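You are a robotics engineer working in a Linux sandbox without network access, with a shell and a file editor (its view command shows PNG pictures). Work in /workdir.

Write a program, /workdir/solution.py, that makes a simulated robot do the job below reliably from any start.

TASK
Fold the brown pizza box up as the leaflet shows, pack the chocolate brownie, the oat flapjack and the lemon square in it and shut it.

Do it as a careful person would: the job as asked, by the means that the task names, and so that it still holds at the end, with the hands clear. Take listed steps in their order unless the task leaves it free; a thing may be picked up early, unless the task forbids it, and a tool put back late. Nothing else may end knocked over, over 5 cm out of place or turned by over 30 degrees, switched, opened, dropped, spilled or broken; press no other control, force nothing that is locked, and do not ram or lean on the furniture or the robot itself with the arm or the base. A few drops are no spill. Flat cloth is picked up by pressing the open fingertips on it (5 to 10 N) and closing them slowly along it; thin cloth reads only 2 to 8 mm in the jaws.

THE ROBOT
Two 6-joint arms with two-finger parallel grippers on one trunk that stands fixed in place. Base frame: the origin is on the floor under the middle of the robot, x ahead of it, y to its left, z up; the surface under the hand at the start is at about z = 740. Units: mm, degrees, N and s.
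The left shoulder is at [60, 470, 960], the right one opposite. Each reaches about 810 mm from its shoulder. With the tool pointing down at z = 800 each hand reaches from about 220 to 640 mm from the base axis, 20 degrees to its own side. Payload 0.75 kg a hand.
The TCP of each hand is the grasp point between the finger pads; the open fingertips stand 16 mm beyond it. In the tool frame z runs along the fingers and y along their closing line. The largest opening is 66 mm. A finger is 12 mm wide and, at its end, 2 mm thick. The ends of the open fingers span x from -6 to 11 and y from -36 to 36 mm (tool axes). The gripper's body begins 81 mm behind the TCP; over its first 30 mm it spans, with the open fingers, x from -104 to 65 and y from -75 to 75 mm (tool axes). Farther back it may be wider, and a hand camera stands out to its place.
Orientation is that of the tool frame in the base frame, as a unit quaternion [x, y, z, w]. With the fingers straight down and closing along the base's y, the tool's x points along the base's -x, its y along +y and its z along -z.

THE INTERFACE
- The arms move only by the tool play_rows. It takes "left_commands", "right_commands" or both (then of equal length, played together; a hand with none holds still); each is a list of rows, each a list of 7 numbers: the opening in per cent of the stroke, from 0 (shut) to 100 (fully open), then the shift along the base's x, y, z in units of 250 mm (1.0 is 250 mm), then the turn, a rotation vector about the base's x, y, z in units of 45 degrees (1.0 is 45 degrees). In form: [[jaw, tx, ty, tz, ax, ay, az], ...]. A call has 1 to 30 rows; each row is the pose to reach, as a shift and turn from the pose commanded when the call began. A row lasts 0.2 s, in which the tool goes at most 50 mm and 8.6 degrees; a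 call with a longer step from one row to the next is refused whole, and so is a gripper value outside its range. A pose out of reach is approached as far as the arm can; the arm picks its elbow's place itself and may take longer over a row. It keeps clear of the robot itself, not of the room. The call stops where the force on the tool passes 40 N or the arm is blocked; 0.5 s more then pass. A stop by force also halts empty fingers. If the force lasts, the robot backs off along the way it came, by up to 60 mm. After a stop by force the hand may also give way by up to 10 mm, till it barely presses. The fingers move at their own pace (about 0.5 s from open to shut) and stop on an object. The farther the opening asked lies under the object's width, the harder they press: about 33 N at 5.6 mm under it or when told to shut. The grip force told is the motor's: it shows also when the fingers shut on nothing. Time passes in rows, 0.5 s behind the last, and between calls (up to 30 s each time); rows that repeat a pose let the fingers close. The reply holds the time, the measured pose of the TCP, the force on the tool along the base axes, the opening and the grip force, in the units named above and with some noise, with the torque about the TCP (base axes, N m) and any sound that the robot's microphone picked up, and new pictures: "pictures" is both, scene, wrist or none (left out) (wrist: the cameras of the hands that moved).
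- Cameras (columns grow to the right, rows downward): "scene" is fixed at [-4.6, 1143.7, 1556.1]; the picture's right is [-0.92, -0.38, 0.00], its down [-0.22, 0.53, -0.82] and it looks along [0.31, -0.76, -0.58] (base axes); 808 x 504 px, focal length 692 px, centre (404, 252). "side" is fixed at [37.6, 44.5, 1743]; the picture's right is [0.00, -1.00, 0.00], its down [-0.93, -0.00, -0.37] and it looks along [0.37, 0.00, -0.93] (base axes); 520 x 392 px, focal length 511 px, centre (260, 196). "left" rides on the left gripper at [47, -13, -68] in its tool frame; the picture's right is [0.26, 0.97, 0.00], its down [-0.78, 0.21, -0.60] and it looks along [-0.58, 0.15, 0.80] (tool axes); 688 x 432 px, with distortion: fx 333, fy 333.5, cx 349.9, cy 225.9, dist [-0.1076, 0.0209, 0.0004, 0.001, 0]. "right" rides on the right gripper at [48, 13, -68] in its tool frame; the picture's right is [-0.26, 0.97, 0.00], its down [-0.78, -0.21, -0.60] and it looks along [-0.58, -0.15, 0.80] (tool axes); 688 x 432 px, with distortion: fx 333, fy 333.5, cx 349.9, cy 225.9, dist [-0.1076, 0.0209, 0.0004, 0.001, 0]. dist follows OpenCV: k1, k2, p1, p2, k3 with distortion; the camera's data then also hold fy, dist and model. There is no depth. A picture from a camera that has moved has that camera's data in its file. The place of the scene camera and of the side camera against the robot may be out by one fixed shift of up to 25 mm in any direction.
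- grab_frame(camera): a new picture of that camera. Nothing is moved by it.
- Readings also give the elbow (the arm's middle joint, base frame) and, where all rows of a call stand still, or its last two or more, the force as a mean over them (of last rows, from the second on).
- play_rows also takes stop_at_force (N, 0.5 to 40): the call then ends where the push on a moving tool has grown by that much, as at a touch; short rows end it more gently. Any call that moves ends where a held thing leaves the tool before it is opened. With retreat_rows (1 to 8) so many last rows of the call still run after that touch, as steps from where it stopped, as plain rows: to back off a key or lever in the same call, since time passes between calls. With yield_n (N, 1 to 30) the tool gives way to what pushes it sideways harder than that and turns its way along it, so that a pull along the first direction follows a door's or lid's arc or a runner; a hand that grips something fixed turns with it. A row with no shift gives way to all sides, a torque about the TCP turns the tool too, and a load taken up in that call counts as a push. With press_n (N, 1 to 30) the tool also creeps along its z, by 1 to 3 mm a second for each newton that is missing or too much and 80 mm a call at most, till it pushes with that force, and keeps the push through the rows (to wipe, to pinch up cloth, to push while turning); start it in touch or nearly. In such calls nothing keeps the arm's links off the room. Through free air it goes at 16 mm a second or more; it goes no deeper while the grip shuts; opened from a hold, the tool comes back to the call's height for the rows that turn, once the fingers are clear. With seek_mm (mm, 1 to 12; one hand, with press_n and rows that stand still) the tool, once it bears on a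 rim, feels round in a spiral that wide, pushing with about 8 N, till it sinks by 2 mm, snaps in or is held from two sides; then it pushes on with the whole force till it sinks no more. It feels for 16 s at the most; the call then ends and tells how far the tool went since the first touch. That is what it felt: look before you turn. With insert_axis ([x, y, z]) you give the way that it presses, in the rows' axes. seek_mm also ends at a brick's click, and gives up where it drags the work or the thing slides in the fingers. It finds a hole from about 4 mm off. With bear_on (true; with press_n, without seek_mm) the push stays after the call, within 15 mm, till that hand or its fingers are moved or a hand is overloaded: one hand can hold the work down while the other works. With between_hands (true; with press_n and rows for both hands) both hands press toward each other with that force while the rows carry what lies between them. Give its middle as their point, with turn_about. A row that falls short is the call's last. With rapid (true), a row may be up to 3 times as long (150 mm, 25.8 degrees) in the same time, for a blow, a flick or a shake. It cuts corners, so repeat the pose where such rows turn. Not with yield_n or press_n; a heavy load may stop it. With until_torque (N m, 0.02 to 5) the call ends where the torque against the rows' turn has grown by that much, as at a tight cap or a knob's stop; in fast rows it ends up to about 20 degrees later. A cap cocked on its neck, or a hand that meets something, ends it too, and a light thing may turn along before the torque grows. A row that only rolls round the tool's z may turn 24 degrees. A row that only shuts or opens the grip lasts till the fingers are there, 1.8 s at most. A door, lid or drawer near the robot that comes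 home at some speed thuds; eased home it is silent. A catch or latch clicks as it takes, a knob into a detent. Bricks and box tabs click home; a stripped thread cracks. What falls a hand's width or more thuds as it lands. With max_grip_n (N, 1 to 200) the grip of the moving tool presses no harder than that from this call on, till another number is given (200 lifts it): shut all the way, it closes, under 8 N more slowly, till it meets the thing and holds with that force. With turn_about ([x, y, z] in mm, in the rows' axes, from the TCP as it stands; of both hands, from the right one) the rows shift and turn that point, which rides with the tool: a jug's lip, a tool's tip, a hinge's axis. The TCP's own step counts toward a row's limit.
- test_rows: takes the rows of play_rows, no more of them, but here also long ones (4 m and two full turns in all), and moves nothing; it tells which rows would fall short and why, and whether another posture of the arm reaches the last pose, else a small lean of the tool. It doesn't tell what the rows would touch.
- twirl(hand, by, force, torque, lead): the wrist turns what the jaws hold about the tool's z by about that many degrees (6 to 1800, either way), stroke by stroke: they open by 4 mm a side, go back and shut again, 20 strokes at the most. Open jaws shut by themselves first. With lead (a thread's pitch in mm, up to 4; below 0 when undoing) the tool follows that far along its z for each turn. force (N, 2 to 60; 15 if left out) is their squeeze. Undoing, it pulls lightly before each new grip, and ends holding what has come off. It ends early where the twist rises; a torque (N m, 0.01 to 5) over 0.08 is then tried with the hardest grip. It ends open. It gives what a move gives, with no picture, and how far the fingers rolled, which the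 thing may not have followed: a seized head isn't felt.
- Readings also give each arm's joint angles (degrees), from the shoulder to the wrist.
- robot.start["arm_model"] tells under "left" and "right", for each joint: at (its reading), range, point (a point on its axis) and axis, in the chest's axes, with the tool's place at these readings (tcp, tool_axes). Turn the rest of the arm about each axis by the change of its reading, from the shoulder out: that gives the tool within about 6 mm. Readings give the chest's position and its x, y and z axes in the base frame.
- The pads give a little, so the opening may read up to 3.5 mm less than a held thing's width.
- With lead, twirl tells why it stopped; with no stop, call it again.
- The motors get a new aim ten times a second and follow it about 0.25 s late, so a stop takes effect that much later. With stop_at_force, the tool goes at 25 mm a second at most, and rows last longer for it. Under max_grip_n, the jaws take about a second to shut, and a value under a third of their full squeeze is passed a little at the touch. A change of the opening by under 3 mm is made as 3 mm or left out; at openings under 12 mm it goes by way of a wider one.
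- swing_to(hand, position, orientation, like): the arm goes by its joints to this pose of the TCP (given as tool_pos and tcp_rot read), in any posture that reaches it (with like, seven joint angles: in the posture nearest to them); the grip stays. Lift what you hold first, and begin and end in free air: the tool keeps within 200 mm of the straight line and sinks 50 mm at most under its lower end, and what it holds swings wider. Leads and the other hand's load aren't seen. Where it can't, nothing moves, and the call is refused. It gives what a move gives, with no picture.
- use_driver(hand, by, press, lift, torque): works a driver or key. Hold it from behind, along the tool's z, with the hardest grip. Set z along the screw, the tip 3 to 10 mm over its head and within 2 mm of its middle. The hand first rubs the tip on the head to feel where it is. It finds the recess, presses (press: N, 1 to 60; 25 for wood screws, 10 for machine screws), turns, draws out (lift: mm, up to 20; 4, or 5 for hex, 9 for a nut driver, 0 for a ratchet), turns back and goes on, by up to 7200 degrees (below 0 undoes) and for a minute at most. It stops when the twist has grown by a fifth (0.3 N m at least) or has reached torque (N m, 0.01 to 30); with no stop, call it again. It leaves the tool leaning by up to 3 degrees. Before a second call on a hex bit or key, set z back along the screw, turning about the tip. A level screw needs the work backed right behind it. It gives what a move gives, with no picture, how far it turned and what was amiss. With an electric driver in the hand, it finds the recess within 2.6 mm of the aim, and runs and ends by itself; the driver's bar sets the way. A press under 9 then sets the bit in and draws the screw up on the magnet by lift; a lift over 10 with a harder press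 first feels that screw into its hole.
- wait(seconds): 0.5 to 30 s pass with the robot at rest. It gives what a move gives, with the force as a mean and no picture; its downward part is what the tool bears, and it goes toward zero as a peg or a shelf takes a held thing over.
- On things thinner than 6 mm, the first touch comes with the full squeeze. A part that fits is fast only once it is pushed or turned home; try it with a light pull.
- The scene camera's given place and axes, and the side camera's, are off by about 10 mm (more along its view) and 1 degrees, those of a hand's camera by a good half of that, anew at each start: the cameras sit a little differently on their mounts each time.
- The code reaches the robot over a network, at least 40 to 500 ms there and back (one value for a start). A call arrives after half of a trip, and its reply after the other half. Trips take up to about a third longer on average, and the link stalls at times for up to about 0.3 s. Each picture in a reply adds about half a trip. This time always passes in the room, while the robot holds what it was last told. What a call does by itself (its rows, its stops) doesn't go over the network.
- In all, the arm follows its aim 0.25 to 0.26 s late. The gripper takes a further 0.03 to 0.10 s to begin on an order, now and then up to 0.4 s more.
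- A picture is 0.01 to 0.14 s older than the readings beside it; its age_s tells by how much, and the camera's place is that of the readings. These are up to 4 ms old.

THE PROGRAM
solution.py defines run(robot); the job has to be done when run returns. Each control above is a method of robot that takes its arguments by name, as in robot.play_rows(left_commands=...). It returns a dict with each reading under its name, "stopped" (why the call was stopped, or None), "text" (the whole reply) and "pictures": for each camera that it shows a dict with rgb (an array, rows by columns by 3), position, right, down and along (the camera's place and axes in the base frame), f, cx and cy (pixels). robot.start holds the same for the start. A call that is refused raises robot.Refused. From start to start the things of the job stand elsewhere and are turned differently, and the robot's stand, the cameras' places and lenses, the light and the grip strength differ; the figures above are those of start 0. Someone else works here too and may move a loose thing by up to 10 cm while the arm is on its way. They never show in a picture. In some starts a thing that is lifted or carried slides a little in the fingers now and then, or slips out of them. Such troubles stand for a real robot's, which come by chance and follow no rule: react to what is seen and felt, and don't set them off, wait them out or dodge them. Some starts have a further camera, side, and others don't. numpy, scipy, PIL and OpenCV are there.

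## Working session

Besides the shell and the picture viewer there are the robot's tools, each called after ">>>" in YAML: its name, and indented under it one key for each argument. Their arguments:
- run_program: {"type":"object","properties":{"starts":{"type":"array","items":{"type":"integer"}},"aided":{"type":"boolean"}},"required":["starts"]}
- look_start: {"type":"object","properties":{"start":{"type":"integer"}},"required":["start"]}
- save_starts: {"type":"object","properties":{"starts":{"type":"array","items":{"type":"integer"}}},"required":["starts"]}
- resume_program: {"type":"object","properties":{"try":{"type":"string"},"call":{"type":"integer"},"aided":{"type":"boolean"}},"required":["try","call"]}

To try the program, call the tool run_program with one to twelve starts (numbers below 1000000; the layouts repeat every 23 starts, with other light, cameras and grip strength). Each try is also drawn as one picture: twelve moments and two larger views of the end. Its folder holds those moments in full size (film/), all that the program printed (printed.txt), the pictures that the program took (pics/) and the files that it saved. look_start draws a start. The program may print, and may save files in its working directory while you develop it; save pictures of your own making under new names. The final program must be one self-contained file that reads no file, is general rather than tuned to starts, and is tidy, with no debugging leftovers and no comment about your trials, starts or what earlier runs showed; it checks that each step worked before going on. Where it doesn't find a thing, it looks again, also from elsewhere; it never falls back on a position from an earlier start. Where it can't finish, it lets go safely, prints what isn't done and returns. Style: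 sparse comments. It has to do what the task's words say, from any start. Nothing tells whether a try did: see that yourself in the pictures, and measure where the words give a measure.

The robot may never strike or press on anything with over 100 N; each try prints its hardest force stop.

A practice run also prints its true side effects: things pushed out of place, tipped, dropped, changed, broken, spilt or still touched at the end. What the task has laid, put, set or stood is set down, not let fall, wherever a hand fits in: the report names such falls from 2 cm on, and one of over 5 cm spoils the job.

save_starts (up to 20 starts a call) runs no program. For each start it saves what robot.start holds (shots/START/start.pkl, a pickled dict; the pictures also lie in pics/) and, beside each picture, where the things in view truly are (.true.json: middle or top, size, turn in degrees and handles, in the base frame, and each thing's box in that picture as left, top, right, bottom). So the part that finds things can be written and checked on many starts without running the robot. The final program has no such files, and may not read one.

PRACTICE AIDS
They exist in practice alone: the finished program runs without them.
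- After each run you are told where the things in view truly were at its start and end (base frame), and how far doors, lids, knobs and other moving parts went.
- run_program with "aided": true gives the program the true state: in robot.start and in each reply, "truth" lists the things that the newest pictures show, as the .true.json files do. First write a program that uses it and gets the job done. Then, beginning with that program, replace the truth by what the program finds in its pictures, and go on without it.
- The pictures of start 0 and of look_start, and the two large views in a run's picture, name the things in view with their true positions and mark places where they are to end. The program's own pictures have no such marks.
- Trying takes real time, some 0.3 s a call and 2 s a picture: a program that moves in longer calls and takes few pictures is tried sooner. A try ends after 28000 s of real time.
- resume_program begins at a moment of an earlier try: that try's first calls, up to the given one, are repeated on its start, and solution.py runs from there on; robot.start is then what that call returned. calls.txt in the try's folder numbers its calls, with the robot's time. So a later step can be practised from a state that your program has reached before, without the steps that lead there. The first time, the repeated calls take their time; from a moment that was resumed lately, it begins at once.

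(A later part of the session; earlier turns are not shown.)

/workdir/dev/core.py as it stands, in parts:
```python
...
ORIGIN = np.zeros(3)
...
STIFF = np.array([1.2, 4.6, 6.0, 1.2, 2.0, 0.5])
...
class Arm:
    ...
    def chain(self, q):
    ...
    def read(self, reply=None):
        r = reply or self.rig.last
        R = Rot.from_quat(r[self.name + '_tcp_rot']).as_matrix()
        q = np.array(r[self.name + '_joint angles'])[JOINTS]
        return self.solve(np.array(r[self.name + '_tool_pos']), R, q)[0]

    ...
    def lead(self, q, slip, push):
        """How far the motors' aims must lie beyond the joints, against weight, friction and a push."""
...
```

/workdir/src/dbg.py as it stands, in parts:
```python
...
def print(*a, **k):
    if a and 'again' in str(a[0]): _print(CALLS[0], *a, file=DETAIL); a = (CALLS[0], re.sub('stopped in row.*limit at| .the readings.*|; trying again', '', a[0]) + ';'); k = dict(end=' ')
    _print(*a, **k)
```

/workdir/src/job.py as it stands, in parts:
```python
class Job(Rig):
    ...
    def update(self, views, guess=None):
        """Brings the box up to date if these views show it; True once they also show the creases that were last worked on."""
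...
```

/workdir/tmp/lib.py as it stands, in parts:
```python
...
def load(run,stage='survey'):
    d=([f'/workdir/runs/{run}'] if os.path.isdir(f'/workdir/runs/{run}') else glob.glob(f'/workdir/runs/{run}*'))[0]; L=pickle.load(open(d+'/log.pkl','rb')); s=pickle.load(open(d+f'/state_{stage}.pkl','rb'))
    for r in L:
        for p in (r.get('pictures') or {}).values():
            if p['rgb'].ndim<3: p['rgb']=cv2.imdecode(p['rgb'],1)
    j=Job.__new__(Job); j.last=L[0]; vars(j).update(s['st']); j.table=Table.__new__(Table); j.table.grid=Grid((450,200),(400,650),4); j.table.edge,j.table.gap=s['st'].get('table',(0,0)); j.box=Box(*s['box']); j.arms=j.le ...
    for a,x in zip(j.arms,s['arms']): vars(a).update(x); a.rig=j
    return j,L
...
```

```bash
cd /workdir; cat src/dbg.py; for f in b d e; do echo "--- $f"; cat exp/$f.py; done; cat d.sh tmp/st.py tmp/lib.py; ls runs | tail -30; df -h /workdir
```

```text
import pickle, time, traceback, sys
np.set_printoptions(suppress=True, precision=1, linewidth=200)
LOG = []; TRUTH = {}; PREV = {}; STATE = {}
NAMES = {'left side': 'left side', 'right side': 'right side', 'front wall': 'front', 'wall top': 'top', 'inner wall': 'inner', 'back wall': 'back', 'lid': 'lid', 'lid flap': 'flap', 'left lid wing': 'left wing', 'right lid wing': 'right wing', 'left front ear': 'left front ear', 'right front ear': 'right front ear', 'left back ear': 'left back ear', 'right back ear': 'right back ear'}
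SH = {'left side': 'LS', 'right side': 'RS', 'front': 'FW', 'top': 'WT', 'inner': 'IW', 'back': 'BW', 'lid': 'LID', 'flap': 'FL', 'left wing': 'LW', 'right wing': 'RW', 'left front ear': 'LFE', 'right front ear': 'RFE', 'left back ear': 'LBE', 'right back ear': 'RBE'}
TB = Box(0, 0, 0); CALLS = [0]; VERBOSE = [1]
DETAIL = open('detail.txt', 'w')
def say(*a):
    print(CALLS[0], *a); print(CALLS[0], *a, file=DETAIL)
def detail(*a):
    print(CALLS[0], *a, file=DETAIL)
    if VERBOSE[0] > 1: print(CALLS[0], *a)
def absorb(r):
    for x in r.get('truth') or []:
        n = x['name'].replace('brown pizza ', '').replace('box ', ''); TRUTH[n] = x
        if n in NAMES: TB.angle[NAMES[n]] = x['now']
        if n == 'box': TB.x, TB.y, TB.yaw = *x['centre'][:2], x['yaw']
def changes():
    if 'box' not in TRUTH: return ''
    s = ''; t = TRUTH['box']
    b = f" T {TB.x:.0f},{TB.y:.0f},{TB.yaw:.0f}" + (f" z{t['centre'][2]-741.5:.0f} t{t['tilt']}" if t['tilt'] or t['centre'][2] > 743 else '')
    if b != PREV.get('b'): s += b
    PREV['b'] = b
    for n in CAKES:
        if n in TRUTH:
            x = TRUTH[n]; c = f" {n.split()[1][:4]}{TB.local(vec(*x['centre'])).round().astype(int) if abs(TB.local(vec(*x['centre']))[:2]).max()<100 else np.int32(x['centre'])}{x['yaw']:.0f}" + (f"t{x['tilt']}" if x['tilt'] else '')
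            if c != PREV.get(n): s += c
            PREV[n] = c
    for n in SH:
        if abs(TB.angle[n] - PREV.get(n, 0)) > .9: s += f" {SH[n]}={TB.angle[n]:.0f}"; PREV[n] = TB.angle[n]
    return s
class Spy:
    def __init__(s, robot): s.r = robot; s.start = robot.start; s.Refused = robot.Refused; absorb(robot.start); LOG.append(dict(robot.start, n=CALLS[0]))
    def __getattr__(s, name):
        def call(**k):
            who = [f.name for f in traceback.extract_stack()[:-1] if f.name not in ('play', 'follow', 'wrapped', 'run', '<module>', 'call', '_run_code', '_run_module_as_main', 'persist')][-3:]
            if SPY_PICS and name == 'play_rows' and k.get('pictures') == 'none' and set(who) & SPY_PICS: k['pictures'] = 'wrist'
            r = getattr(s.r, name)(**k); CALLS[0] += 1; absorb(r)
            LOG.append(dict({a: b for a, b in r.items() if a not in ('pictures', 'text', 'truth')}, n=CALLS[0], who=who, pictures={c: dict(p, rgb=cv2.imencode('.png', p['rgb'])[1]) for c, p in (r.get('pictures') or {}).items()}))
            line = '.'.join(who)
            j = STATE.get('job')
            if name == 'play_rows' and j:
                a = j.left if 'left_commands' in k else j.right; j.last = r; b = j.box or TB
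                line += f" {a.name[0]}{b.local(a.at(vec(3.5,0,16))).round().astype(int)} F{(np.array(r[a.name+'_force'])@b.R).round().astype(int)} w{a.width():.0f}/{a.squeeze():.0f}"
            detail(line + changes())
            if r.get('stopped'): detail('STOP', line, r['stopped'][:90])
            for l in r.get('text', '').split('\n'):
                if re.search('heard', l): detail('!!', who[-2:], l[:100])
            return r
        return call
SPY_PICS = set(); KEEP_PICS = True
def mark(j, tag):
    b = j.box
    print(CALLS[0], tag, end='; ')
    detail('==', tag, f'box {b.x:.0f},{b.y:.0f},{b.yaw:.0f}', ' '.join(f'{SH[n]}={b.angle[n]:.0f}' + (f'({TB.angle[n]:.0f})' if TRUTH and abs(TB.angle[n] - b.angle[n]) > 2.5 else '') for n in SH if abs(b.angle[n]) > .5))
    st = {k: v for k, v in vars(j).items() if k not in ('robot', 'last', 'arms', 'left', 'right', 'box', 'table', 'cakes')}; st['table'] = (j.table.edge, np.int16(j.table.gap))
    pickle.dump(dict(call=CALLS[0], cakes={n: (c.p, c.yaw) for n, c in j.cakes.items()}, box=(b.x, b.y, b.yaw, b.angle), st=st, tb=(TB.x, TB.y, TB.yaw, TB.angle), arms=[{k: v for k, v in vars(a).items() if k != 'rig'} for a in j.arms], cams=list(j.robot.start['pictures'])), open(f'state_{tag}.pkl', 'wb'))
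def restore(robot, blob):
    s = pickle.loads(blob); CALLS[0] = s['call']; TB.x, TB.y, TB.yaw, TB.angle = s['tb']
    j = Job.__new__(Job); j.robot = Spy(robot); j.last = robot.start; vars(j).update(s['st']); j.box = Box(*s['box'])
    j.unsure = s['st'].get('unsure', {}); j.clicks = s['st'].get('clicks', 0); j.cakes = {n: Cake(n, *c) for n, c in s.get('cakes', {}).items()}
    j.table = Table.__new__(Table); j.table.grid = Grid((450, 200), (400, 650), 4); j.table.edge, j.table.gap = s['st']['table']
    j.robot.start = dict(robot.start, pictures=dict.fromkeys(s['cams']))
    j.arms = j.left, j.right = Arm.__new__(Arm), Arm.__new__(Arm)
    for a, d in zip(j.arms, s['arms']): a.adrift = False; vars(a).update(d); a.rig = j
    return j
BLOB = None
def guard(f):
    def run(robot):
        try:
            j = STATE['job'] = restore(robot, BLOB) if BLOB else Job(Spy(robot))
            f(j)
        except Trouble as e: say('TROUBLE', str(e)[:70], [f.name for f in traceback.extract_tb(e.__traceback__)][2:]); j.retire()
        except Exception as e: say('CRASH', repr(e)[:200], [(f.name, f.lineno) for f in traceback.extract_tb(e.__traceback__)][2:])
        finally: pickle.dump(LOG, open('log.pkl', 'wb')); DETAIL.close()
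    return run
_calibrate = calibrate
def calibrate(box, sights):
    b, a = _calibrate(box, sights); detail('cal', [len(s) for s in sights.values()], round(a, 2), *[x.error[:9] for x in sights]); return b, a
_update = Job.update
def update(j, views, guess=None):
    before = j.box; scans = dict(j.unsure); ok = _update(j, views, guess); b = j.box
    LOG.append(dict(update=dict(before=(before.x, before.y, before.yaw, before.angle), scans=scans, n=CALLS[0], views=[(v.p, v.R) for v in views], truth=(TB.x, TB.y, TB.yaw, dict(TB.angle)))))
    (say if VERBOSE[0] else detail)(f'see{len(views)} {ok} {b.x:.0f},{b.y:.0f},{b.yaw:.0f}', ' '.join(f'{SH[n]}={b.angle[n]:.0f}' + (f'({TB.angle[n]:.0f})' if TRUTH else '') for n in SH if n in scans or TRUTH and abs(TB.angle[n] - b.angle[n]) > 4))
    return ok
Job.update = update
_follow = Arm.follow
def follow(a, steps, **o):
    r = _follow(a, steps, **o)
    LOG.append(dict(follow=a.name, q=a.q.copy(), slip=a.slip.copy(), push=a.push.copy(), lead=a.lead(a.q, a.slip, a.push), read=a.read() + a.offset, force=r[a.name + '_force'], n=CALLS[0], who=LOG[-1].get('who')))
    return r
Arm.follow = follow
_spot = spot
def spot(view, name, centre, half, box):
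    c = _spot(view, name, centre, half, box); x = TRUTH.get(name)
    LOG.append(dict(spot=dict(name=name, centre=centre, half=half, box=(box.x, box.y, box.yaw, box.angle), view=(view.p, view.R), truth=x, n=CALLS[0])))
    m = 90 if 'brow' in name else 180
    detail('spot', name, half, (f"err {c.p[:2] - x['centre'][:2]} z{c.p[2] - 740:.0f} {(c.yaw - x['yaw'] + m / 2) % m - m / 2:.1f}" if x else f'{c.p}') + f' {c.likeness(view):.2f}' if c else None)
    return c
_carry = Job.carry
def carry(j, cake, goal, grasp, swing):
    detail('carry', cake.name, cake.p, grasp.arm.name, grasp.lean, grasp.aside, j.box.local(goal)[:2], round(swing)); return _carry(j, cake, goal, grasp, swing)
Job.carry = carry
_print = print
def print(*a, **k):
    if a and 'again' in str(a[0]): _print(CALLS[0], *a, file=DETAIL); a = (CALLS[0], re.sub('stopped in row.*limit at| .the readings.*|; trying again', '', a[0]) + ';'); k = dict(end=' ')
    _print(*a, **k)
--- b
STEPS='survey sides ears front_wall wall_top double_wall lid_edges back_wall pack shut'.split()
VERBOSE[0]=0; UNTIL=None
@guard
def run(j):
    for s in STEPS[STEPS.index(STAGE)+1 if STAGE in STEPS else 0:UNTIL]: j.persist(getattr(j,s)); mark(j,s)
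--- d
VERBOSE[0]=0
HEAD=ROLL[:4]
V={
'B':[(0,-3,38,45,44,3,0),(0,-3,38,30,43,2,3),(0.4,-3,38,16,40,1,6),(0.8,-3,36,5,37,0,8)],
'C':[(0,-3,38,45,54,3,0),(0,-3,38,28,52,2,1),(0.4,-3,38,16,45,1,5),(0.8,-3,36,5,38,0,8)],
'E':[(0,-6,38,45,54,3,0),(0,-6,38,28,52,1,1),(0.4,-6,38,16,45,-1,5),(0.8,-5,36,5,38,-1,8)],
'F':[(0,-3,38,45,60,3,0),(0,-3,38,24,58,2,1),(0.4,-3,38,13,50,0,4),(0.8,-3,36,3,42,-1,7)],
}
@guard
def run(j):
    j.place((400, 130, 10), lambda box, spare: j.at_front(box, spare) and j.roll_lean(box, spare) is not None, near=60)
    box,arm=j.box,j.right; side=j.roll_lean(box,0)
    hold(j.left,*j.base_anchor(box),20)
    for name,rows in V.items():
        way=[front_pose(box,*row,side=side*share) for share,*row in HEAD+rows]
        arm.go(*front_pose(box,-110,70,45,44)[:2],jaw=44); arm.move(way[0],speed=15,max_grip_n=200); out=[]
        for k,pose in enumerate(way[1:]):
            arm.move(pose,speed=4,rate=3,rest=1); A=TB.angle
            if k>=2: out.append(f"z{box.local(arm.at(TIP))[2]:.0f} F{arm.force()[2]:.0f} {A['front']:.0f}/{A['top']:.0f}/{A['inner']:.0f} e{A['left front ear']:.0f},{A['right front ear']:.0f}")
            if arm.force()[2]>15: break
        print(name,' | '.join(out))
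        arm.move((arm.aim()[0]+80*Z,None,ORIGIN,60),speed=10); arm.move((arm.aim()[0]-80*box.R@Y,None))
    unhold(j.left)
--- e
STEPS='survey sides ears front_wall wall_top double_wall lid_edges back_wall pack shut'.split()
VERBOSE[0]=0; UNTIL=6
@guard
def run(j):
    for s in STEPS[STEPS.index(STAGE)+1 if STAGE in STEPS else 0:UNTIL]: j.persist(getattr(j,s)); mark(j,s)
#!/bin/bash
# d.sh RUN [from] [to]
f=$(ls -d /workdir/runs/$1* | head -1); [ -d /workdir/runs/$1 ] && f=/workdir/runs/$1
awk -v a=${2:-0} -v b=${3:-99999} '$1>=a && $1<=b' $f/detail.txt | grep -v -E "${SKIP:-look\.|snap|hold\.|land\.|slide|park|sync}" | cut -c1-${W:-130}
exec(open('/workdir/tmp/lib.py').read())
from multiprocessing import Pool
S0=dict.fromkeys(PANELS,0.); S1={**S0,'left side':85}; S2={**S1,'right side':85}; S3={**S2,**dict.fromkeys(EARS,90)}; S4={**S3,'inner':20}; S5={**S4,'front':50}
S6={**S5,'front':42,'top':50}; S7={**S6,'front':90,'top':90,'inner':90}; S8={**S7,'left wing':92}; S9={**S8,'right wing':92}; S10={**S9,'flap':45}
def one(s):
    j=world(s); out=[]; got=[]
    class Stop(Exception): pass
    def place(wish,suits,near=30):
        try: g=j.station(wish,suits,(0,-10,10,-20,20)); got.append(f'{g.x:.0f},{g.y:.0f},{g.yaw:.0f}')
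        except Trouble: got.append('NONE')
        raise Stop
    j.place=place
    def step(tag,shape,f):
        j.box=Box(450,200,0,shape)
        try: f()
        except Stop: pass
        out.append(tag+' '+got[-1])
    fo=lambda n,w:(lambda: place(w,lambda box,spare: j.foldable(box,n,spare,25)))
    step('RS',S1,fo('right side',(430,235,0))); step('ears',S2,j.ears); step('IW',S3,fo('inner',(400,225,0))); step('FW',{**S4,'front':9},j.front_wall); step('top',S5,j.wall_top)
    step('roll',S6,j.roll); step('latch',S7,j.latch); step('LW',S7,fo('left wing',(400,150,0))); step('RW',S8,fo('right wing',(400,150,0))); step('FL',S9,fo('flap',(400,150,0))); step('lid',S10,j.back_wall)
    return f'{s:2d} '+' '.join(out)
if __name__=='__main__':
    for l in Pool(2).imap(one,[int(a) for a in sys.argv[1:]] or range(23)): print(l,flush=True)
import sys,pickle,time,glob,os; sys.path.insert(0,'/workdir/dev')
for f in('core','box','see','act','cake','job'):
    if os.path.exists(f'/workdir/src/{f}.py'): exec(compile(open(f'/workdir/src/{f}.py').read(),f,'exec'))
import util
np.set_printoptions(suppress=True,precision=2,linewidth=200)
def draw(view,box,reach=3):
    im=np.ascontiguousarray(view.rgb[...,::-1].astype(np.uint8)); e=view.edges(box,reach)
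    for (u,v),f,s,fr in zip(view.project(e.points),e.found,e.shown,e.free):
        cv2.circle(im,(int(u*8),int(v*8)),10,(0,255,0) if f and fr else (255,255,0) if f else (0,0,255) if s else (255,0,255),-1,cv2.LINE_AA,3)
    return im
def sheet(ims,cols=3,w=430,out='/workdir/tmp/m.png'):
    ims=[cv2.resize(i,(w,int(w*.63)),interpolation=cv2.INTER_AREA) for i in ims]; ims+=[ims[0]*0]*(-len(ims)%cols)
    cv2.imwrite(out,np.vstack([np.hstack(ims[i:i+cols]) for i in range(0,len(ims),cols)]))
class Fake: pass
def load(run,stage='survey'):
    d=([f'/workdir/runs/{run}'] if os.path.isdir(f'/workdir/runs/{run}') else glob.glob(f'/workdir/runs/{run}*'))[0]; L=pickle.load(open(d+'/log.pkl','rb')); s=pickle.load(open(d+f'/state_{stage}.pkl','rb'))
    for r in L:
        for p in (r.get('pictures') or {}).values():
            if p['rgb'].ndim<3: p['rgb']=cv2.imdecode(p['rgb'],1)
    j=Job.__new__(Job); j.last=L[0]; vars(j).update(s['st']); j.table=Table.__new__(Table); j.table.grid=Grid((450,200),(400,650),4); j.table.edge,j.table.gap=s['st'].get('table',(0,0)); j.box=Box(*s['box']); j.arms=j.left,j.right=Arm.__new__(Arm),Arm.__new__(Arm)
    for a,x in zip(j.arms,s['arms']): vars(a).update(x); a.rig=j
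    return j,L
LAY=[(359,222,-12),(517,308,-8),(450,213,-1),(434,145,12),(476,266,30),(446,151,-17),(495,248,20),(518,336,-17),(377,170,-36),(468,246,-13),(382,184,-19),(459,170,35),(505,173,-2),(450,52,17),(393,93,12),(392,124,0),(361,100,-25),(465,60,-6),(453,99,31),(477,100,9),(355,76,-19),(489,234,-3),(308,284,18)]
EDGE=[206,318,270,273,314,308,298,218,209,279,193,266,209,310,257,254,234,266,321,308,199,260,154]
def fake(s):
    r=Fake(); r.start=pickle.load(open(f'/workdir/shots/{s}/start.pkl','rb')); return Job(r)
import json
def things(s):
    T={}
    for f in glob.glob(f'/workdir/shots/{s}/**/*.true.json',recursive=True):
        d=json.load(open(f)); d=d if isinstance(d,list) else d.get('things',d)
        for x in d: T[x['name']]=x
    return T
def world(s):
    j=fake(s); T=things(s)
    j.cakes={n:Cake(n,vec(*T[n]['centre'][:2],748),T[n]['yaw']) for n in CAKES}
    f=j.cakes['oat flapjack']; t=j.table=Table.__new__(Table); t.grid=g=Grid((450,200),(400,650),4); t.edge=EDGE[s]
    board=f.p+np.array([(a*55,b*125,0) for a in(-1,1) for b in(-1,1)])@turn(Z,f.yaw+4).T
    free=1-cv2.dilate(g.cover([board]),np.ones((3,3))); free[(g.points[...,0]>630)&(g.points[...,1]>20)&(g.points[...,1]<450)]=0
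    t.gap=4*(cv2.distanceTransform(free,cv2.DIST_L2,5)-cv2.distanceTransform(1-free,cv2.DIST_L2,5))
    j.box=Box(*LAY[s]); return j
DONE={**dict.fromkeys(PANELS,90.0),'base':0,'left tab':0,'right tab':0,'back':41,'lid':0,'flap':55}
086_start16
087_start16
088_start16
089_start16
090_start16
091_start0
091_start1
091_start2
091_start3
092_start0
093_start10
093_start2
093_start3
093_start5
093_start8
093_start9
094_start1
094_start11
094_start12
094_start13
094_start18
094_start2
094_start20
094_start22
094_start4
094_start6
094_start7
094_start8
095_start12
096_start12
Filesystem      Size  Used Avail Use% Mounted on
/dev/vda        252G  3.2G   78G   4% /
```

```bash
cd /workdir; for r in 094_start4 094_start11 092_start0 094_start12 094_start18 094_start22 096_start12; do echo "--- $r"; grep -E "wall_top box|double_wall box|roll\.move|double_wall\.move|STOP" runs/$r/detail.txt | awk '/wall_top box/{f=1} f||/096/' | head -24 | cut -c1-150; done
```

```text
--- 094_start4
302 == wall_top box 415,237,0 LS=84 RS=81 FW=39 WT=45(52) IW=20(14) LFE=91 RFE=88 LBE=92 RBE=90
317 double_wall.roll.move r[   1 -137   27] F[-12  -7   5] w44/0 FW=46 WT=63 IW=16
318 double_wall.roll.move r[   1 -111   37] F[-9 -8  6] w44/0 FW=74 WT=68
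319 double_wall.roll.move r[ -6 -91  49] F[-1 -2 -2] w44/0 FW=72 WT=64 IW=18
320 double_wall.roll.move r[ -7 -80  53] F[-9 -9  3] w44/1 FW=81 WT=58
321 double_wall.roll.move r[ -7 -73  54] F[-11 -12   5] w44/1 FW=91 WT=53 LFE=96 RFE=101
322 double_wall.roll.move r[ -5 -70  46] F[-12 -12   4] w44/1 RS=84 WT=60 IW=22 LFE=104 RFE=103
323 double_wall.roll.move r[ -3 -70  45] F[ -9 -11  11] w41/0 RS=85 WT=59 IW=37 LFE=102
324 double_wall.roll.move r[ -6 -73  26] F[-6 -6  4] w38/1 LS=89 RS=89 FW=87 WT=86 IW=48 LFE=89 RFE=89
325 double_wall.roll.move r[ -5 -75  19] F[-10 -13   5] w30/1 LS=90 RS=90 FW=88 WT=96 IW=52
326 double_wall.roll.move r[ -4 -79  17] F[2 3 6] w22/14 IW=63
327 double_wall.roll.move r[ -4 -79  17] F[7 9 0] w20/26 LS=89 FW=90 WT=87 IW=75
328 double_wall.roll.move r[ -2 -79   9] F[-10 -11   4] w24/1 RS=89 FW=89 WT=84 IW=80
329 double_wall.roll.move r[  0 -84   9] F[12 16 -3] w8/32 T 410,138,12 FW=90 WT=72 IW=108
330 double_wall.roll.move r[  0 -84   8] F[-2 -1 25] w8/33
331 double_wall.roll.move r[  2 -84  10] F[10 12 -4] w32/0 WT=79 IW=100
332 double_wall.roll.move r[  0 -88  73] F[ 2  2 -5] w32/0
362 == double_wall box 411,136,11 LS=89 RS=89 FW=90 WT=90 IW=90 LFE=91 RFE=88 LBE=92 RBE=89
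378 stroke.roll.move l[-91 253   2] F[-7  0 16] w55/7 LW=1
381 stroke.roll.move l[-85 253  18] F[-10   0  20] w44/4 T 418,155,-9 LW=50
389 stroke.roll.move l[-87 251  15] F[-6 -1 16] w33/16 T 422,153,-10 LW=65
397 stroke.roll.move l[-86 252   6] F[-9 -1  8] w3/21 T 419,155,-10 LW=120
424 stroke.roll.move l[ 92 219   3] F[10 -4  6] w57/9 RW=2
427 stroke.roll.move l[ 70 219   7] F[0 0 2] w5/0 T 432,154,0 RW=0
--- 094_start11
396 == wall_top box 400,262,-3 LS=82 RS=84 FW=43 WT=43(48) IW=19 LFE=91 RFE=89 LBE=93(90) RBE=89
411 double_wall.roll.move r[  -1 -136   28] F[-9 -8  7] w44/0 FW=50 WT=52 IW=18
412 double_wall.roll.move r[  -1 -112   36] F[-9 -8  5] w44/0 FW=78 WT=59
413 double_wall.roll.move r[ -6 -88  54] F[-3 -2  2] w44/0 FW=72 WT=57 IW=21
414 double_wall.roll.move r[ -5 -78  54] F[ -9 -10   3] w44/0 FW=84 WT=53
415 double_wall.roll.move r[ -4 -73  52] F[-10 -14   5] w45/2 FW=91 WT=51 LFE=97 RFE=97
416 double_wall.roll.move r[ -4 -70  46] F[-10 -12   4] w44/1 WT=59 IW=24
417 double_wall.roll.move r[ -4 -70  41] F[-4 -7  7] w41/0 WT=58 IW=45
418 double_wall.roll.move r[ -6 -73  26] F[ -8 -13   5] w36/1 LS=90 RS=90 FW=90 WT=92 IW=40 LFE=92 RFE=92
419 double_wall.roll.move r[ -5 -75  23] F[-5 -8  2] w30/2 FW=91 WT=97 IW=45
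419 STOP double_wall.roll.move r[ -5 -75  23] F[-5 -8  2] w30/2 stopped in row 4 (right hand): the held thing left the tool; the commanded pose is now
420 roll.move.restore l[ 0 25  3] F[ 1 -1 15] w0/18
421 double_wall.roll.move r[ -5 -75  24] F[-5 -8  0] w31/2 LFE=91 RFE=91
422 double_wall.roll.move r[ -3 -79  22] F[0 2 4] w22/6 T 381,152,10 IW=59
423 double_wall.roll.move r[ -3 -79  22] F[ 5 10 -6] w21/21 WT=96 IW=62 LFE=90 RFE=90
424 double_wall.roll.move r[  3 -76  24] F[-3  0  6] w24/5 T 382,153,11 IW=56 LFE=91 RFE=91
425 double_wall.roll.move r[  4 -79  24] F[11 17 -5] w19/23 T 382,154,11 FW=89 IW=63 LFE=90 RFE=90
426 double_wall.roll.move r[  4 -79  24] F[ 0  1 23] w19/23 WT=95 IW=65
427 double_wall.roll.move r[  4 -74  30] F[ 7 13  0] w32/1 FW=87 WT=86 IW=51
428 double_wall.roll.move r[  4 -81  90] F[ 5  7 -4] w32/0 LS=84 RS=84 FW=52 WT=57 IW=35 LFE=88 RFE=88
442 double_wall.roll.move r[  -2 -136   26] F[-8 -5  4] w44/0
443 double_wall.roll.move r[   2 -112   34] F[-10  -8   4] w44/0 FW=81
444 double_wall.roll.move r[ -7 -89  46] F[-5 -4 -1] w44/0 FW=67 WT=59
445 double_wall.roll.move r[ -8 -78  52] F[-10 -10   1] w44/1 FW=83 WT=57
--- 092_start0
342 == wall_top box 397,247,-2 LS=84 RS=85 FW=40 WT=47(52) IW=20(14) LFE=91 RFE=90 LBE=93 RBE=90
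357 double_wall.roll.move r[  -1 -137   27] F[-10  -7   7] w44/0 FW=49 WT=58 IW=15
358 double_wall.roll.move r[   0 -110   37] F[-10  -7   6] w44/0 FW=80 WT=63
359 double_wall.roll.move r[ -6 -92  48] F[-3 -3 -1] w44/0 FW=74 WT=61 IW=19
360 double_wall.roll.move r[ -8 -77  53] F[-10  -8   4] w44/1 T 399,145,11 FW=86 WT=57
361 double_wall.roll.move r[ -6 -73  52] F[-12 -14   4] w44/2 FW=91 WT=54 LFE=99 RFE=96
362 double_wall.roll.move r[ -5 -70  46] F[-10 -12   4] w44/1 WT=62 IW=21 RFE=97
363 double_wall.roll.move r[ -5 -70  42] F[-6 -8  7] w41/0 RS=86 IW=38 LFE=97
364 double_wall.roll.move r[ -9 -73  27] F[-3 -3  4] w36/1 LS=90 RS=90 FW=88 WT=96 IW=37 LFE=90 RFE=90
365 double_wall.roll.move r[ -8 -75  19] F[-3 -3  6] w31/1 WT=97 IW=50
366 double_wall.roll.move r[ -7 -79  17] F[0 1 9] w22/13 WT=96 IW=64
367 double_wall.roll.move r[ -7 -80  17] F[ 8 12 -2] w18/26 LS=89 RS=89 FW=90 WT=81 IW=84
368 double_wall.roll.move r[ -3 -78  11] F[ -9 -10   4] w23/1 T 400,146,11 FW=88 WT=79
369 double_wall.roll.move r[ -2 -83  10] F[11 17  0] w8/33 T 400,147,11 FW=90 WT=72 IW=108 LBE=90
370 double_wall.roll.move r[ -1 -83  10] F[-12 -13  27] w8/33
371 double_wall.roll.move r[  1 -86   7] F[ 0 -1 -4] w32/0 WT=80 IW=99
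372 double_wall.roll.move r[  0 -88  71] F[ 2  3 -6] w32/0
396 == double_wall box 400,145,11 LS=89 RS=90 FW=90 WT=90 IW=90 LFE=91 RFE=91 LBE=91 RBE=91
412 stroke.roll.move l[-92 231   3] F[-5  3 16] w54/6 LW=1
414 stroke.roll.move l[-85 233  14] F[-6  2  3] w0/16 T 394,155,2 LW=0
421 stroke.roll.move l[-92 231   2] F[-8  1 25] w55/9 LW=1
423 stroke.roll.move l[-84 232  12] F[-3  1  3] w16/0 T 394,156,2 LW=14
431 stroke.roll.move l[-85 234  17] F[-8  1 12] w37/9 T 398,154,1 LW=50
439 stroke.roll.move l[-85 232  17] F[-2  0 18] w27/16 T 401,153,0 LW=74
--- 094_start12
304 == wall_top box 391,252,-3 LS=82 RS=76 FW=43 WT=52 IW=10(14) LFE=91 RFE=86 LBE=94(91) RBE=90
319 double_wall.roll.move r[   1 -139   25] F[-8 -5  5] w44/0 FW=51 WT=54
320 double_wall.roll.move r[   3 -113   35] F[-9 -7  4] w44/0 FW=83 RFE=96
321 double_wall.roll.move r[ -4 -93  46] F[-1 -2 -3] w44/0 WT=55 IW=16 RFE=98
322 double_wall.roll.move r[ -7 -79  53] F[-7 -7  3] w44/1 FW=84 IW=17 RFE=100
323 double_wall.roll.move r[ -5 -74  52] F[-11 -13   4] w44/2 RS=77 FW=92 WT=51 LFE=107 RFE=109
324 double_wall.roll.move r[ -3 -70  48] F[-12 -14   7] w44/1 LS=81 RS=80 FW=94 WT=55 IW=22 LFE=119 RFE=115
325 double_wall.roll.move r[ -2 -70  50] F[-13 -16  16] w40/1 T 406,136,11 LS=82 RS=82 WT=53 IW=32 RFE=116
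326 double_wall.roll.move r[ -2 -69  53] F[-16 -19  25] w37/2 LS=83 RS=83 WT=54 IW=35
327 double_wall.roll.move r[  0 -67  54] F[-18 -19  29] w32/6 LS=84 RS=84 FW=92 WT=60 IW=29 LFE=120 RFE=117
328 double_wall.roll.move r[  2 -67  54] F[ 0  5 28] w23/8 LS=86 RS=86 WT=72 IW=15 RFE=118
329 double_wall.roll.move r[  3 -69  54] F[ 3  6 18] w14/1 LS=86 RS=87 WT=76 IW=12
330 double_wall.roll.move r[  2 -64  53] F[-8 -5 28] w24/3 LS=90 RS=90 WT=84 IW=8 RFE=120
331 double_wall.roll.move r[  7 -69  52] F[ 6  9 16] w0/24 T 406,137,11 LS=92 RS=92 FW=92 IW=12 LFE=121
332 double_wall.roll.move r[  8 -68  53] F[-2 -2  1] w0/1 LS=90 RS=90 FW=88 WT=80 IW=19 LFE=112 RFE=114
332 STOP double_wall.roll.move r[  8 -68  53] F[-2 -2  1] w0/1 stopped in row 5 (right hand): the force on the tool passed its limit at 40 N (the read
333 roll.move.restore l[ 2 25  3] F[ 5 -3 17] w0/2 LFE=111
352 double_wall.roll.move r[  -3 -137   25] F[-8 -5  3] w44/0
353 double_wall.roll.move r[   1 -115   35] F[-9 -7  4] w44/0 FW=80 WT=57 RFE=95
354 double_wall.roll.move r[ -7 -93  47] F[-3 -4  1] w44/0 FW=78 RFE=93
355 double_wall.roll.move r[ -9 -79  52] F[-10  -9   4] w44/1 FW=84 WT=54 RFE=100
356 double_wall.roll.move r[ -7 -74  51] F[-11 -13   3] w44/2 FW=92 WT=51 IW=18 LFE=104 RFE=109
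357 double_wall.roll.move r[ -7 -70  46] F[-12 -13   5] w44/0 LS=83 RS=82 FW=93 WT=60 IW=21 LFE=119 RFE=116
358 double_wall.roll.move r[ -5 -70  49] F[-12 -16  17] w41/0 RS=83 WT=58 IW=29 LFE=118
--- 094_start18
278 == wall_top box 401,245,-2 LS=79 RS=80 FW=42 WT=48(51) IW=13 LFE=91 RFE=90 LBE=93 RBE=90
293 double_wall.roll.move r[  -1 -137   28] F[-10  -8   8] w44/1 FW=50 WT=57 IW=13
294 double_wall.roll.move r[   0 -109   38] F[-9 -8  6] w44/0 FW=82 WT=62 LFE=95 RFE=94
295 double_wall.roll.move r[ -4 -90  51] F[-3 -2 -2] w44/0 FW=79 WT=58 IW=15 LFE=91 RFE=91
296 double_wall.roll.move r[ -7 -79  54] F[-10  -8   4] w44/1 FW=84 WT=53 IW=16 LFE=93
297 double_wall.roll.move r[ -6 -73  53] F[-10 -12   5] w44/1 FW=93 WT=48 LFE=105 RFE=106
298 double_wall.roll.move r[ -3 -70  50] F[-13 -15   7] w44/0 T 404,130,10 LS=81 WT=50 IW=27 LFE=107 RFE=108
299 double_wall.roll.move r[ -3 -69  50] F[-14 -16  17] w40/0 LS=82 RS=82 WT=47 IW=42
300 double_wall.roll.move r[ -2 -69  52] F[-20 -21  25] w38/4 LS=83 RS=83 IW=48
301 double_wall.roll.move r[ -1 -67  53] F[ 9 12  5] w38/4 LS=85 RS=85 FW=91 WT=53 IW=43 RFE=106
301 STOP double_wall.roll.move r[ -1 -67  53] F[ 9 12  5] w38/4 stopped in row 4 (right hand): the force on the tool passed its limit at 40 N (the rea
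302 roll.move.restore l[ 1 25  3] F[-1  1 21] w0/7 WT=55 IW=41
321 double_wall.roll.move r[  -3 -137   24] F[-8 -4  4] w44/0
322 double_wall.roll.move r[   0 -114   34] F[-9 -7  4] w44/0 FW=82 LFE=93
323 double_wall.roll.move r[ -8 -92  47] F[-1 -1 -3] w44/0 FW=80 IW=26 LFE=92
324 double_wall.roll.move r[ -9 -80  53] F[-9 -8  3] w44/1 FW=83 WT=53 LFE=93
325 double_wall.roll.move r[ -7 -73  52] F[-14 -14   6] w44/2 FW=93 WT=47 LFE=106 RFE=109
326 double_wall.roll.move r[ -5 -71  49] F[-10 -13   7] w44/0 WT=45 IW=36
327 double_wall.roll.move r[ -4 -70  50] F[-14 -17  17] w40/0 T 405,132,10 LS=82 RS=82 WT=42 IW=48 RFE=108
328 double_wall.roll.move r[ -4 -69  52] F[-18 -20  25] w38/2 LS=83 RS=83 IW=54
329 double_wall.roll.move r[ -2 -68  53] F[10 12  4] w38/5 T 405,133,10 LS=84 RS=85 FW=92 WT=52 IW=43
329 STOP double_wall.roll.move r[ -2 -68  53] F[10 12  4] w38/5 stopped in row 4 (right hand): the force on the tool passed its limit at 40 N (the rea
330 roll.move.restore l[ 1 25  3] F[ 0 -2 16] w0/0 WT=54 IW=42
349 double_wall.roll.move r[  -1 -138   23] F[-9 -4  5] w44/0
--- 094_start22
452 == wall_top box 387,254,-2 LS=80 RS=77 FW=41 WT=48 IW=16 LFE=91 RFE=88 LBE=94(91) RBE=90
467 double_wall.roll.move r[   0 -138   27] F[-8 -6  4] w44/0 FW=48 WT=60 IW=17
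468 double_wall.roll.move r[   0 -113   37] F[-9 -8  5] w44/0 FW=78 WT=62 RFE=95
469 double_wall.roll.move r[ -6 -88  52] F[-9 -6  2] w44/0 FW=72 WT=60 IW=19 RFE=89
470 double_wall.roll.move r[ -6 -82  53] F[-7 -7  4] w44/0 FW=82 WT=54 RFE=96
471 double_wall.roll.move r[ -6 -74  54] F[-11 -14   4] w45/2 FW=93 WT=48 LFE=109 RFE=109
472 double_wall.roll.move r[ -4 -70  48] F[-12 -14   7] w44/1 RS=80 WT=52 IW=24 LFE=115 RFE=113
473 double_wall.roll.move r[ -3 -70  50] F[-17 -21  19] w40/0 T 377,149,10 LS=82 RS=82 WT=50 IW=35 LFE=114 RFE=114
474 double_wall.roll.move r[ -1 -68  52] F[-16 -21  25] w39/3 LS=83 RS=83 IW=39
475 double_wall.roll.move r[  1 -70  54] F[-1 -2  2] w47/0 T 377,150,10 LS=84 RS=84 FW=92 WT=59 IW=32 LFE=115 RFE=115
475 STOP double_wall.roll.move r[  1 -70  54] F[-1 -2  2] w47/0 stopped in row 4 (right hand): the force on the tool passed its limit at 40 N (the rea
476 roll.move.restore l[ 1 25  3] F[-1 -1 18] w0/15 FW=90 WT=64 IW=28 LFE=113 RFE=113
495 double_wall.roll.move r[  -2 -135   26] F[-8 -5  4] w44/0 FW=55
496 double_wall.roll.move r[   1 -112   36] F[-10  -8   4] w43/0 FW=80 RFE=94
497 double_wall.roll.move r[ -7 -89  51] F[-9 -7  1] w44/0 FW=75 RFE=89
498 double_wall.roll.move r[ -7 -79  53] F[-11 -10   2] w44/1 FW=84 WT=53 RFE=98
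499 double_wall.roll.move r[ -6 -73  53] F[-13 -15   4] w44/2 RS=78 FW=94 WT=48 IW=19 LFE=117 RFE=110
500 double_wall.roll.move r[ -4 -70  48] F[-12 -14   6] w44/0 RS=80 WT=51 IW=25 LFE=114 RFE=112
501 double_wall.roll.move r[ -2 -70  50] F[ -8 -12  16] w40/0 T 377,154,10 LS=82 RS=82 IW=34 LFE=114 RFE=114
502 double_wall.roll.move r[ -2 -69  52] F[-12 -16  24] w37/0 LS=84 RS=84 FW=92 WT=54 IW=36
503 double_wall.roll.move r[  0 -68  54] F[6 7 2] w38/2 LS=85 RS=85 WT=62 IW=29 LFE=113
503 STOP double_wall.roll.move r[  0 -68  54] F[6 7 2] w38/2 stopped in row 4 (right hand): the force on the tool passed its limit at 40 N (the readin
504 roll.move.restore l[ 2 25  3] F[ 0  2 21] w0/14 FW=91 WT=63 IW=27
523 double_wall.roll.move r[   0 -138   25] F[-9 -5  3] w44/0
--- 096_start12
```

```bash
cd /workdir; cat runs/095_start12/printed.txt | cut -c1-260; grep -E "roll" runs/096_start12/detail.txt | head -50 | cut -c1-140
```

```text
B z54 F3 83/55/17 e90,98 | z51 F4 89/52/17 e92,105 | z46 F6 91/60/22 e99,114 | z45 F11 91/61/34 e98,116 | z42 F14 91/64/45 e96,114
C z53 F4 83/54/20 e88,98 | z54 F4 87/51/20 e90,102 | z49 F3 91/56/23 e97,111 | z43 F8 91/61/36 e98,113 | z39 F14 91/69/44 e95,106
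E z53 F3 84/54/20 e89,100 | z54 F2 85/52/20 e89,100 | z50 F2 90/55/24 e95,109 | z41 F5 87/70/33 e93,111 | z38 F14 87/64/54 e90,105
F z53 F3 83/53/23 e88,99 | z56 F3 88/50/22 e92,104 | z48 F2 91/55/27 e96,110 | z43 F6 91/60/38 e97,112 | z26 F4 87/89/43 e89,89
315 roll.hold.go l[ 1 34 91] F[-3  4  2] w0/2
316 roll.hold.move l[-1 25 12] F[-3  4  3] w0/3
317 roll.hold.move l[ 1 24  3] F[ 0  0 24] w0/3 T 406,135,10
318 double_wall.roll.go r[  -1 -185   84] F[-8 -4  4] w44/0
319 double_wall.roll.move r[   2 -138   27] F[-9 -5  7] w44/0 FW=49 WT=59 IW=15
320 double_wall.roll.move r[   2 -110   37] F[-8 -7  5] w44/0 FW=82 WT=60 RFE=99
321 double_wall.roll.move r[ -4 -92  48] F[ 0 -2 -2] w44/0 FW=78 IW=17 RFE=94
322 double_wall.roll.move r[ -7 -80  53] F[-8 -7  4] w44/1 FW=84 WT=55 RFE=99
323 double_wall.roll.move r[ -4 -72  55] F[-11 -10   2] w61/2 FW=86 WT=52 RFE=100
324 double_wall.roll.move r[ -2 -67  47] F[-13 -11   2] w58/3 RS=79 WT=57 IW=22 RFE=104
325 double_wall.roll.move r[ -1 -74  38] F[-3 -3  6] w52/10 LS=86 RS=86 FW=76 WT=68 IW=37 RFE=95
326 double_wall.roll.move r[  0 -75  29] F[7 6 5] w45/16 LS=87 RS=89 FW=79 WT=36 IW=87 LFE=88 RFE=92
327 double_wall.roll.move r[  1 -75  27] F[11 13  3] w41/28 FW=82 WT=20 IW=106 RFE=91
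328 double_wall.roll.move r[  1 -75  27] F[8 8 2] w41/26 WT=19 IW=108
329 double_wall.roll.move r[  1 -76  27] F[14 19  1] w41/27 LS=88 RFE=90
330 double_wall.roll.move r[  1 -76  20] F[-5 -5 10] w38/15 LS=90 FW=84 IW=116
331 double_wall.roll.move r[ -2 -86   5] F[-3 -3  0] w12/3 T 405,135,10 LS=88 FW=90 WT=66 IW=110 LFE=90
331 STOP double_wall.roll.move r[ -2 -86   5] F[-3 -3  0] w12/3 stopped in row 2 (right hand): the held thing left the tool; the commanded p
332 roll.move.restore l[ 1 24  3] F[ 2  0 20] w0/3
333 double_wall.roll.move r[  2 -85  15] F[-2 -4 -6] w13/3 WT=69 IW=106
334 double_wall.roll.move r[  3 -80  18] F[-10 -13   5] w24/1 RS=88 FW=88 WT=67 IW=91
335 double_wall.roll.move r[  5 -86  17] F[11 13  1] w8/31 T 406,135,11 RS=88 FW=90 WT=72 IW=108
336 double_wall.roll.move r[  5 -86  16] F[ -9 -11  20] w8/31
337 double_wall.roll.move r[  7 -81  23] F[ 0  0 -4] w32/0 WT=70
338 double_wall.roll.move r[ 10 -77 104] F[-11 -12   0] w32/0
340 roll.park.go r[-151 -489  263] F[8 2 2] w66/0
341 roll.unhold.move l[ 4 19 22] F[ 4 -5 -6] w0/3
342 roll.unhold.move l[  4  20 114] F[ 1 -2 -6] w0/2
348 roll.hold.go l[ 0 34 90] F[ 0 -1  4] w0/0
349 roll.hold.move l[-1 27 12] F[-4  4  4] w0/0
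350 roll.hold.move l[ 0 25  3] F[ 2  0 24] w0/0 T 407,134,11
351 double_wall.roll.go r[  -2 -183   84] F[-7 -3  3] w44/0
352 double_wall.roll.move r[   2 -137   26] F[-8 -5  4] w44/0 FW=54 IW=60
353 double_wall.roll.move r[   1 -114   33] F[-9 -9  3] w44/0 FW=83 WT=39 IW=54 RFE=108
354 double_wall.roll.move r[ -5 -90  49] F[-6 -5 -2] w44/1 RS=76 FW=68 WT=42 IW=56 RFE=93
355 double_wall.roll.move r[ -5 -81  52] F[-9 -9  2] w44/1 FW=82 WT=38 IW=54 RFE=107
356 double_wall.roll.move r[ -4 -73  55] F[-8 -9  2] w61/1 RS=77 FW=86 WT=36 IW=53 RFE=106
357 double_wall.roll.move r[ -1 -70  44] F[-14 -12   2] w58/1 FW=82 RFE=97
358 double_wall.roll.move r[  2 -80  33] F[-12 -12   2] w49/0 RS=76 FW=69 RFE=87
359 double_wall.roll.move r[  4 -86  22] F[-10 -10  -1] w42/0 WT=34 IW=62
359 STOP double_wall.roll.move r[  4 -86  22] F[-10 -10  -1] w42/0 stopped in row 6 (right hand): the held thing left the tool; the commande
360 roll.move.restore l[ 0 25  3] F[-3  2 18] w0/0 FW=68
361 double_wall.roll.move r[  5 -80  31] F[5 5 4] w43/9 FW=76 WT=23 IW=63
362 double_wall.roll.move r[  7 -81  30] F[13 14  0] w40/28 WT=6 IW=82
363 double_wall.roll.move r[  7 -83  29] F[ 1 -2 -4] w40/28 FW=74 WT=9
364 double_wall.roll.move r[  8 -85  29] F[ 6  6 -3] w40/28 FW=72 WT=11
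365 double_wall.roll.move r[  8 -78  30] F[-13 -15  11] w40/28 FW=80 WT=3
366 double_wall.roll.move r[  9 -82  30] F[ 9 11  2] w40/28 FW=76 WT=6
367 double_wall.roll.move r[  8 -81  30] F[-12 -14  12] w40/28 FW=77 WT=5
368 double_wall.roll.move r[  8 -81  30] F[ 8 10  4] w40/28
```

```bash
cd /workdir; ls -la runs/09[456]*/log.pkl; cat > tmp/est.py <<'E'
exec(open('/workdir/tmp/lib.py').read())
import itertools
rows={'left':[],'right':[]}
for run in sys.argv[1:]:
    st=sorted(glob.glob(f'/workdir/runs/{run}/state_*.pkl')) or glob.glob(f"/workdir/runs/094_{run.split('_')[1]}/state_survey.pkl")
    L=pickle.load(open(f'/workdir/runs/{run}/log.pkl','rb')); s=pickle.load(open(st[0],'rb'))
    j=Job.__new__(Job); j.arms=j.left,j.right=Arm.__new__(Arm),Arm.__new__(Arm)
    for a,x in zip(j.arms,s['arms']): vars(a).update(x); a.rig=j
    last=None; ok={'left':True,'right':True}; shown=set()
    for r in L:
        if 'left_tool_pos' in r:
            last=r
            if r.get('stopped'):
                ok={'left':False,'right':False}
                if r['stopped'][22:50] not in shown: print(r['stopped']); shown.add(r['stopped'][22:50])
            if 'sync' in r.get('who',[]): ok['left' if np.abs(r['left_force']).sum()<0 else 'left']|=False
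        if 'follow' in r and ok[r['follow']]:
            a=getattr(j,r['follow']); q=r['q']; dq=q+r['lead']-r['read']
            p,R,P,A=a.chain(r['read']); F=np.array(last[a.name+'_force']); T=np.array(last[a.name+'_wrist_torque'])
            tau=-(np.cross(A,p-P)@F/1000+A@T); sag=a.lead(q,0,ORIGIN)
            rows[a.name].append((dq,tau,sag,np.cross(A,p-P)*np.pi/180))
for n,R in rows.items():
    if not R: continue
    dq,tau,sag,J=map(np.array,zip(*R)); print(n,len(dq))
    for k in range(6):
        M=np.c_[tau[:,k],sag[:,k],np.ones(len(dq))]; c=np.linalg.lstsq(M,dq[:,k],rcond=None)[0]; print(k,c,'1/STIFF',round(1/STIFF[k],2),'res',np.std(dq[:,k]-M@c).round(2),'of',np.std(dq[:,k]).round(2))
    e=np.einsum('nk,nkd->nd',dq-sag-tau/STIFF,J); print('mm',e.mean(0),e.std(0),np.abs(e).max(0))
E
python3 tmp/est.py 095_start12 096_start12
```

```text
-rw-r--r-- 1 agent agent 1686328 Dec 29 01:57 runs/095_start12/log.pkl
-rw-r--r-- 1 agent agent 8327450 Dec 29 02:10 runs/096_start12/log.pkl
stopped in row 2 (right hand): the held thing left the tool; the commanded pose is now the measured one
stopped in row 6 (right hand): the force on the tool passed its limit at 40 N (the readings are from after the stop); the commanded pose is now the measured one
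left 24
0 [0.12 0.   0.01] 1/STIFF 0.83 res 0.21 of 0.21
1 [ 0.27  0.45 -0.55] 1/STIFF 0.22 res 0.48 of 0.97
2 [0.21 3.18 0.84] 1/STIFF 0.17 res 0.16 of 0.51
3 [ 0.98  0.   -0.  ] 1/STIFF 0.83 res 0.23 of 0.42
4 [-0.    0.    0.01] 1/STIFF 0.5 res 0.29 of 0.29
5 [-0.09  0.    0.03] 1/STIFF 2.0 res 0.27 of 0.27
mm [-0.51 -0.17  0.94] [2.45 3.02 4.16] [3.9  7.33 7.28]
right 57
0 [0.1  0.   0.42] 1/STIFF 0.83 res 0.46 of 0.46
1 [ 0.21 -2.02 -3.12] 1/STIFF 0.22 res 0.7 of 0.88
2 [0.2  0.64 0.06] 1/STIFF 0.17 res 0.48 of 0.67
3 [ 0.71  0.   -0.04] 1/STIFF 0.83 res 0.35 of 0.41
4 [-0.04  0.   -0.11] 1/STIFF 0.5 res 0.29 of 0.3
5 [-0.14  0.    0.02] 1/STIFF 2.0 res 0.31 of 0.31
mm [-6.5   2.23 -2.3 ] [7.68 5.24 7.9 ] [17.77 14.12 15.27]
```

```bash
cd /workdir; python3 - <<'E'
import re
s=open('tmp/est.py').read()
s=s.replace("rows[a.name].append((dq,tau,sag,","rows[a.name].append((dq,np.c_[-np.cross(A,p-P)@F/1000,-A@T],sag,")
s=s.replace("M=np.c_[tau[:,k],sag[:,k],np.ones(len(dq))]","M=np.c_[tau[:,k],sag[:,k],np.ones(len(dq))]").replace("dq-sag-tau/STIFF","dq-sag-tau.sum(2)/STIFF")
s=s.replace("print(n,len(dq))","print(n,len(dq)); print(np.c_[dq[:,0],tau[:,0],dq[:,1]-sag[:,1],tau[:,1],dq[:,4],tau[:,4]][:22])")
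open('tmp/est.py','w').write(s)
E
python3 tmp/est.py 096_start12; python3 tmp/est.py 095_start12 | grep -v '\[.*\]$' 
```

```text
stopped in row 2 (right hand): the held thing left the tool; the commanded pose is now the measured one
stopped in row 6 (right hand): the force on the tool passed its limit at 40 N (the readings are from after the stop); the commanded pose is now the measured one
left 11
[[ 0.15 -0.1   0.06  0.37  1.41 -0.18  0.07  0.28 -0.18]
 [-0.03  0.19  0.01  0.5   1.06 -0.17 -0.03  0.24 -0.17]
 [-0.3   0.1   0.    0.3  -0.28  0.26 -0.09 -1.06  0.26]
 [ 0.3   0.39  0.02  0.47  1.3   0.24  0.21 -1.84  0.24]
 [ 0.22 -0.12  0.   -1.16 -0.41 -0.22 -0.42  2.12 -0.22]
 [-0.01 -0.33 -0.05 -0.75 -2.42  0.21  0.72  0.05  0.21]
 [-0.59 -0.    0.01 -0.76  0.    0.23  0.17  1.41  0.23]
 [-0.19  0.02 -0.01 -0.85  0.38 -0.22 -0.2   1.61 -0.21]
 [ 0.2  -0.   -0.14  0.5   0.52 -0.19 -0.31 -0.76 -0.22]
 [ 0.17 -0.2  -0.11  0.5   0.47 -0.16 -0.45 -0.69 -0.19]
 [ 0.09  0.06  0.09  2.49 10.79  0.03  0.18  0.03 -0.22]]
0 [ 0.12 -0.74  0.   -0.01] 1/STIFF 0.83 res 0.25 of 0.25
1 [ 0.25  0.24  0.06 -0.77] 1/STIFF 0.22 res 0.5 of 0.94
2 [0.2  0.12 3.03 0.75] 1/STIFF 0.17 res 0.17 of 0.53
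3 [1.01 1.43 0.   0.01] 1/STIFF 0.83 res 0.17 of 0.46
4 [0.02 0.95 0.   0.02] 1/STIFF 0.5 res 0.26 of 0.32
5 [128.14   0.49   0.     0.  ] 1/STIFF 2.0 res 0.31 of 0.31
mm [-0.58 -0.22  0.78] [2.49 3.19 4.19] [3.9  7.33 7.28]
right 13
[[ 0.21 -0.73 -0.16  0.74  0.81 -0.13 -0.3  -1.5  -0.21]
 [ 0.44 -1.   -0.23  0.73  2.41 -0.01 -0.27 -1.79 -0.22]
 [ 0.64 -0.21  0.16  0.51  1.15  0.12 -0.24 -1.61  0.15]
 [ 0.8   0.96  0.   -0.67 -1.64  0.03 -0.12  0.04  0.  ]
 [ 1.15 -0.56  0.11  0.65  0.61  0.01  0.27 -1.71  0.1 ]
 [ 0.99 -0.71  0.22  0.57 -0.96  0.06  0.24 -2.29  0.2 ]
 [ 0.31 -1.15  0.11  0.78 -1.39  0.21  0.19 -3.3   0.23]
 [-0.16 -0.06  0.    1.17  3.37 -0.36 -0.07 -0.53 -0.36]
 [-0.1   0.17  0.04  0.55  4.8  -0.3  -0.38  1.99 -0.3 ]
 [ 0.19 -0.82  0.14 -0.34  4.84 -0.43 -0.36  3.47 -0.46]
 [-0.21 -0.05 -0.01  0.03  3.43 -0.17  0.13  2.3  -0.16]
 [-0.49 -1.99  0.13 -0.55  4.63 -0.35 -0.44  4.65 -0.37]
 [-0.26  0.1   0.06  1.64  4.75 -0.13 -0.32 -0.99 -0.14]]
0 [0.13 0.8  0.   0.3 ] 1/STIFF 0.83 res 0.48 of 0.49
1 [0.2  2.54 1.89 1.28] 1/STIFF 0.22 res 0.58 of 0.65
2 [0.42 2.78 1.48 0.6 ] 1/STIFF 0.17 res 0.17 of 0.9
3 [ 0.03 -0.09  0.    0.13] 1/STIFF 0.83 res 0.27 of 0.27
4 [-0.    0.76  0.   -0.04] 1/STIFF 0.5 res 0.17 of 0.24
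5 [272.24  -0.77   0.     0.2 ] 1/STIFF 2.0 res 0.26 of 0.3
mm [-6.27  4.19 -0.97] [8.03 5.68 7.4 ] [17.47 14.12 13.61]
left 13
0 [ 0.38 -0.6   0.    0.02] 1/STIFF 0.83 res 0.14 of 0.17
1 [ 0.29  0.04  0.65 -0.44] 1/STIFF 0.22 res 0.45 of 0.99
2 [0.21 0.1  3.33 0.92] 1/STIFF 0.17 res 0.15 of 0.48
3 [-0.17  3.67  0.   -0.06] 1/STIFF 0.83 res 0.18 of 0.38
4 [0.02 0.74 0.   0.03] 1/STIFF 0.5 res 0.21 of 0.26
5 [-102.02   -0.35    0.      0.06] 1/STIFF 2.0 res 0.22 of 0.22
right 44
0 [0.06 2.11 0.   0.44] 1/STIFF 0.83 res 0.38 of 0.44
1 [ 0.26  1.66 -0.72 -1.81] 1/STIFF 0.22 res 0.6 of 0.93
2 [0.17 0.82 2.78 1.08] 1/STIFF 0.17 res 0.49 of 0.58
3 [0.6  2.34 0.   0.07] 1/STIFF 0.83 res 0.31 of 0.44
4 [ 0.01  0.71  0.   -0.09] 1/STIFF 0.5 res 0.28 of 0.31
5 [84.19 -0.59  0.   -0.01] 1/STIFF 2.0 res 0.29 of 0.29
```

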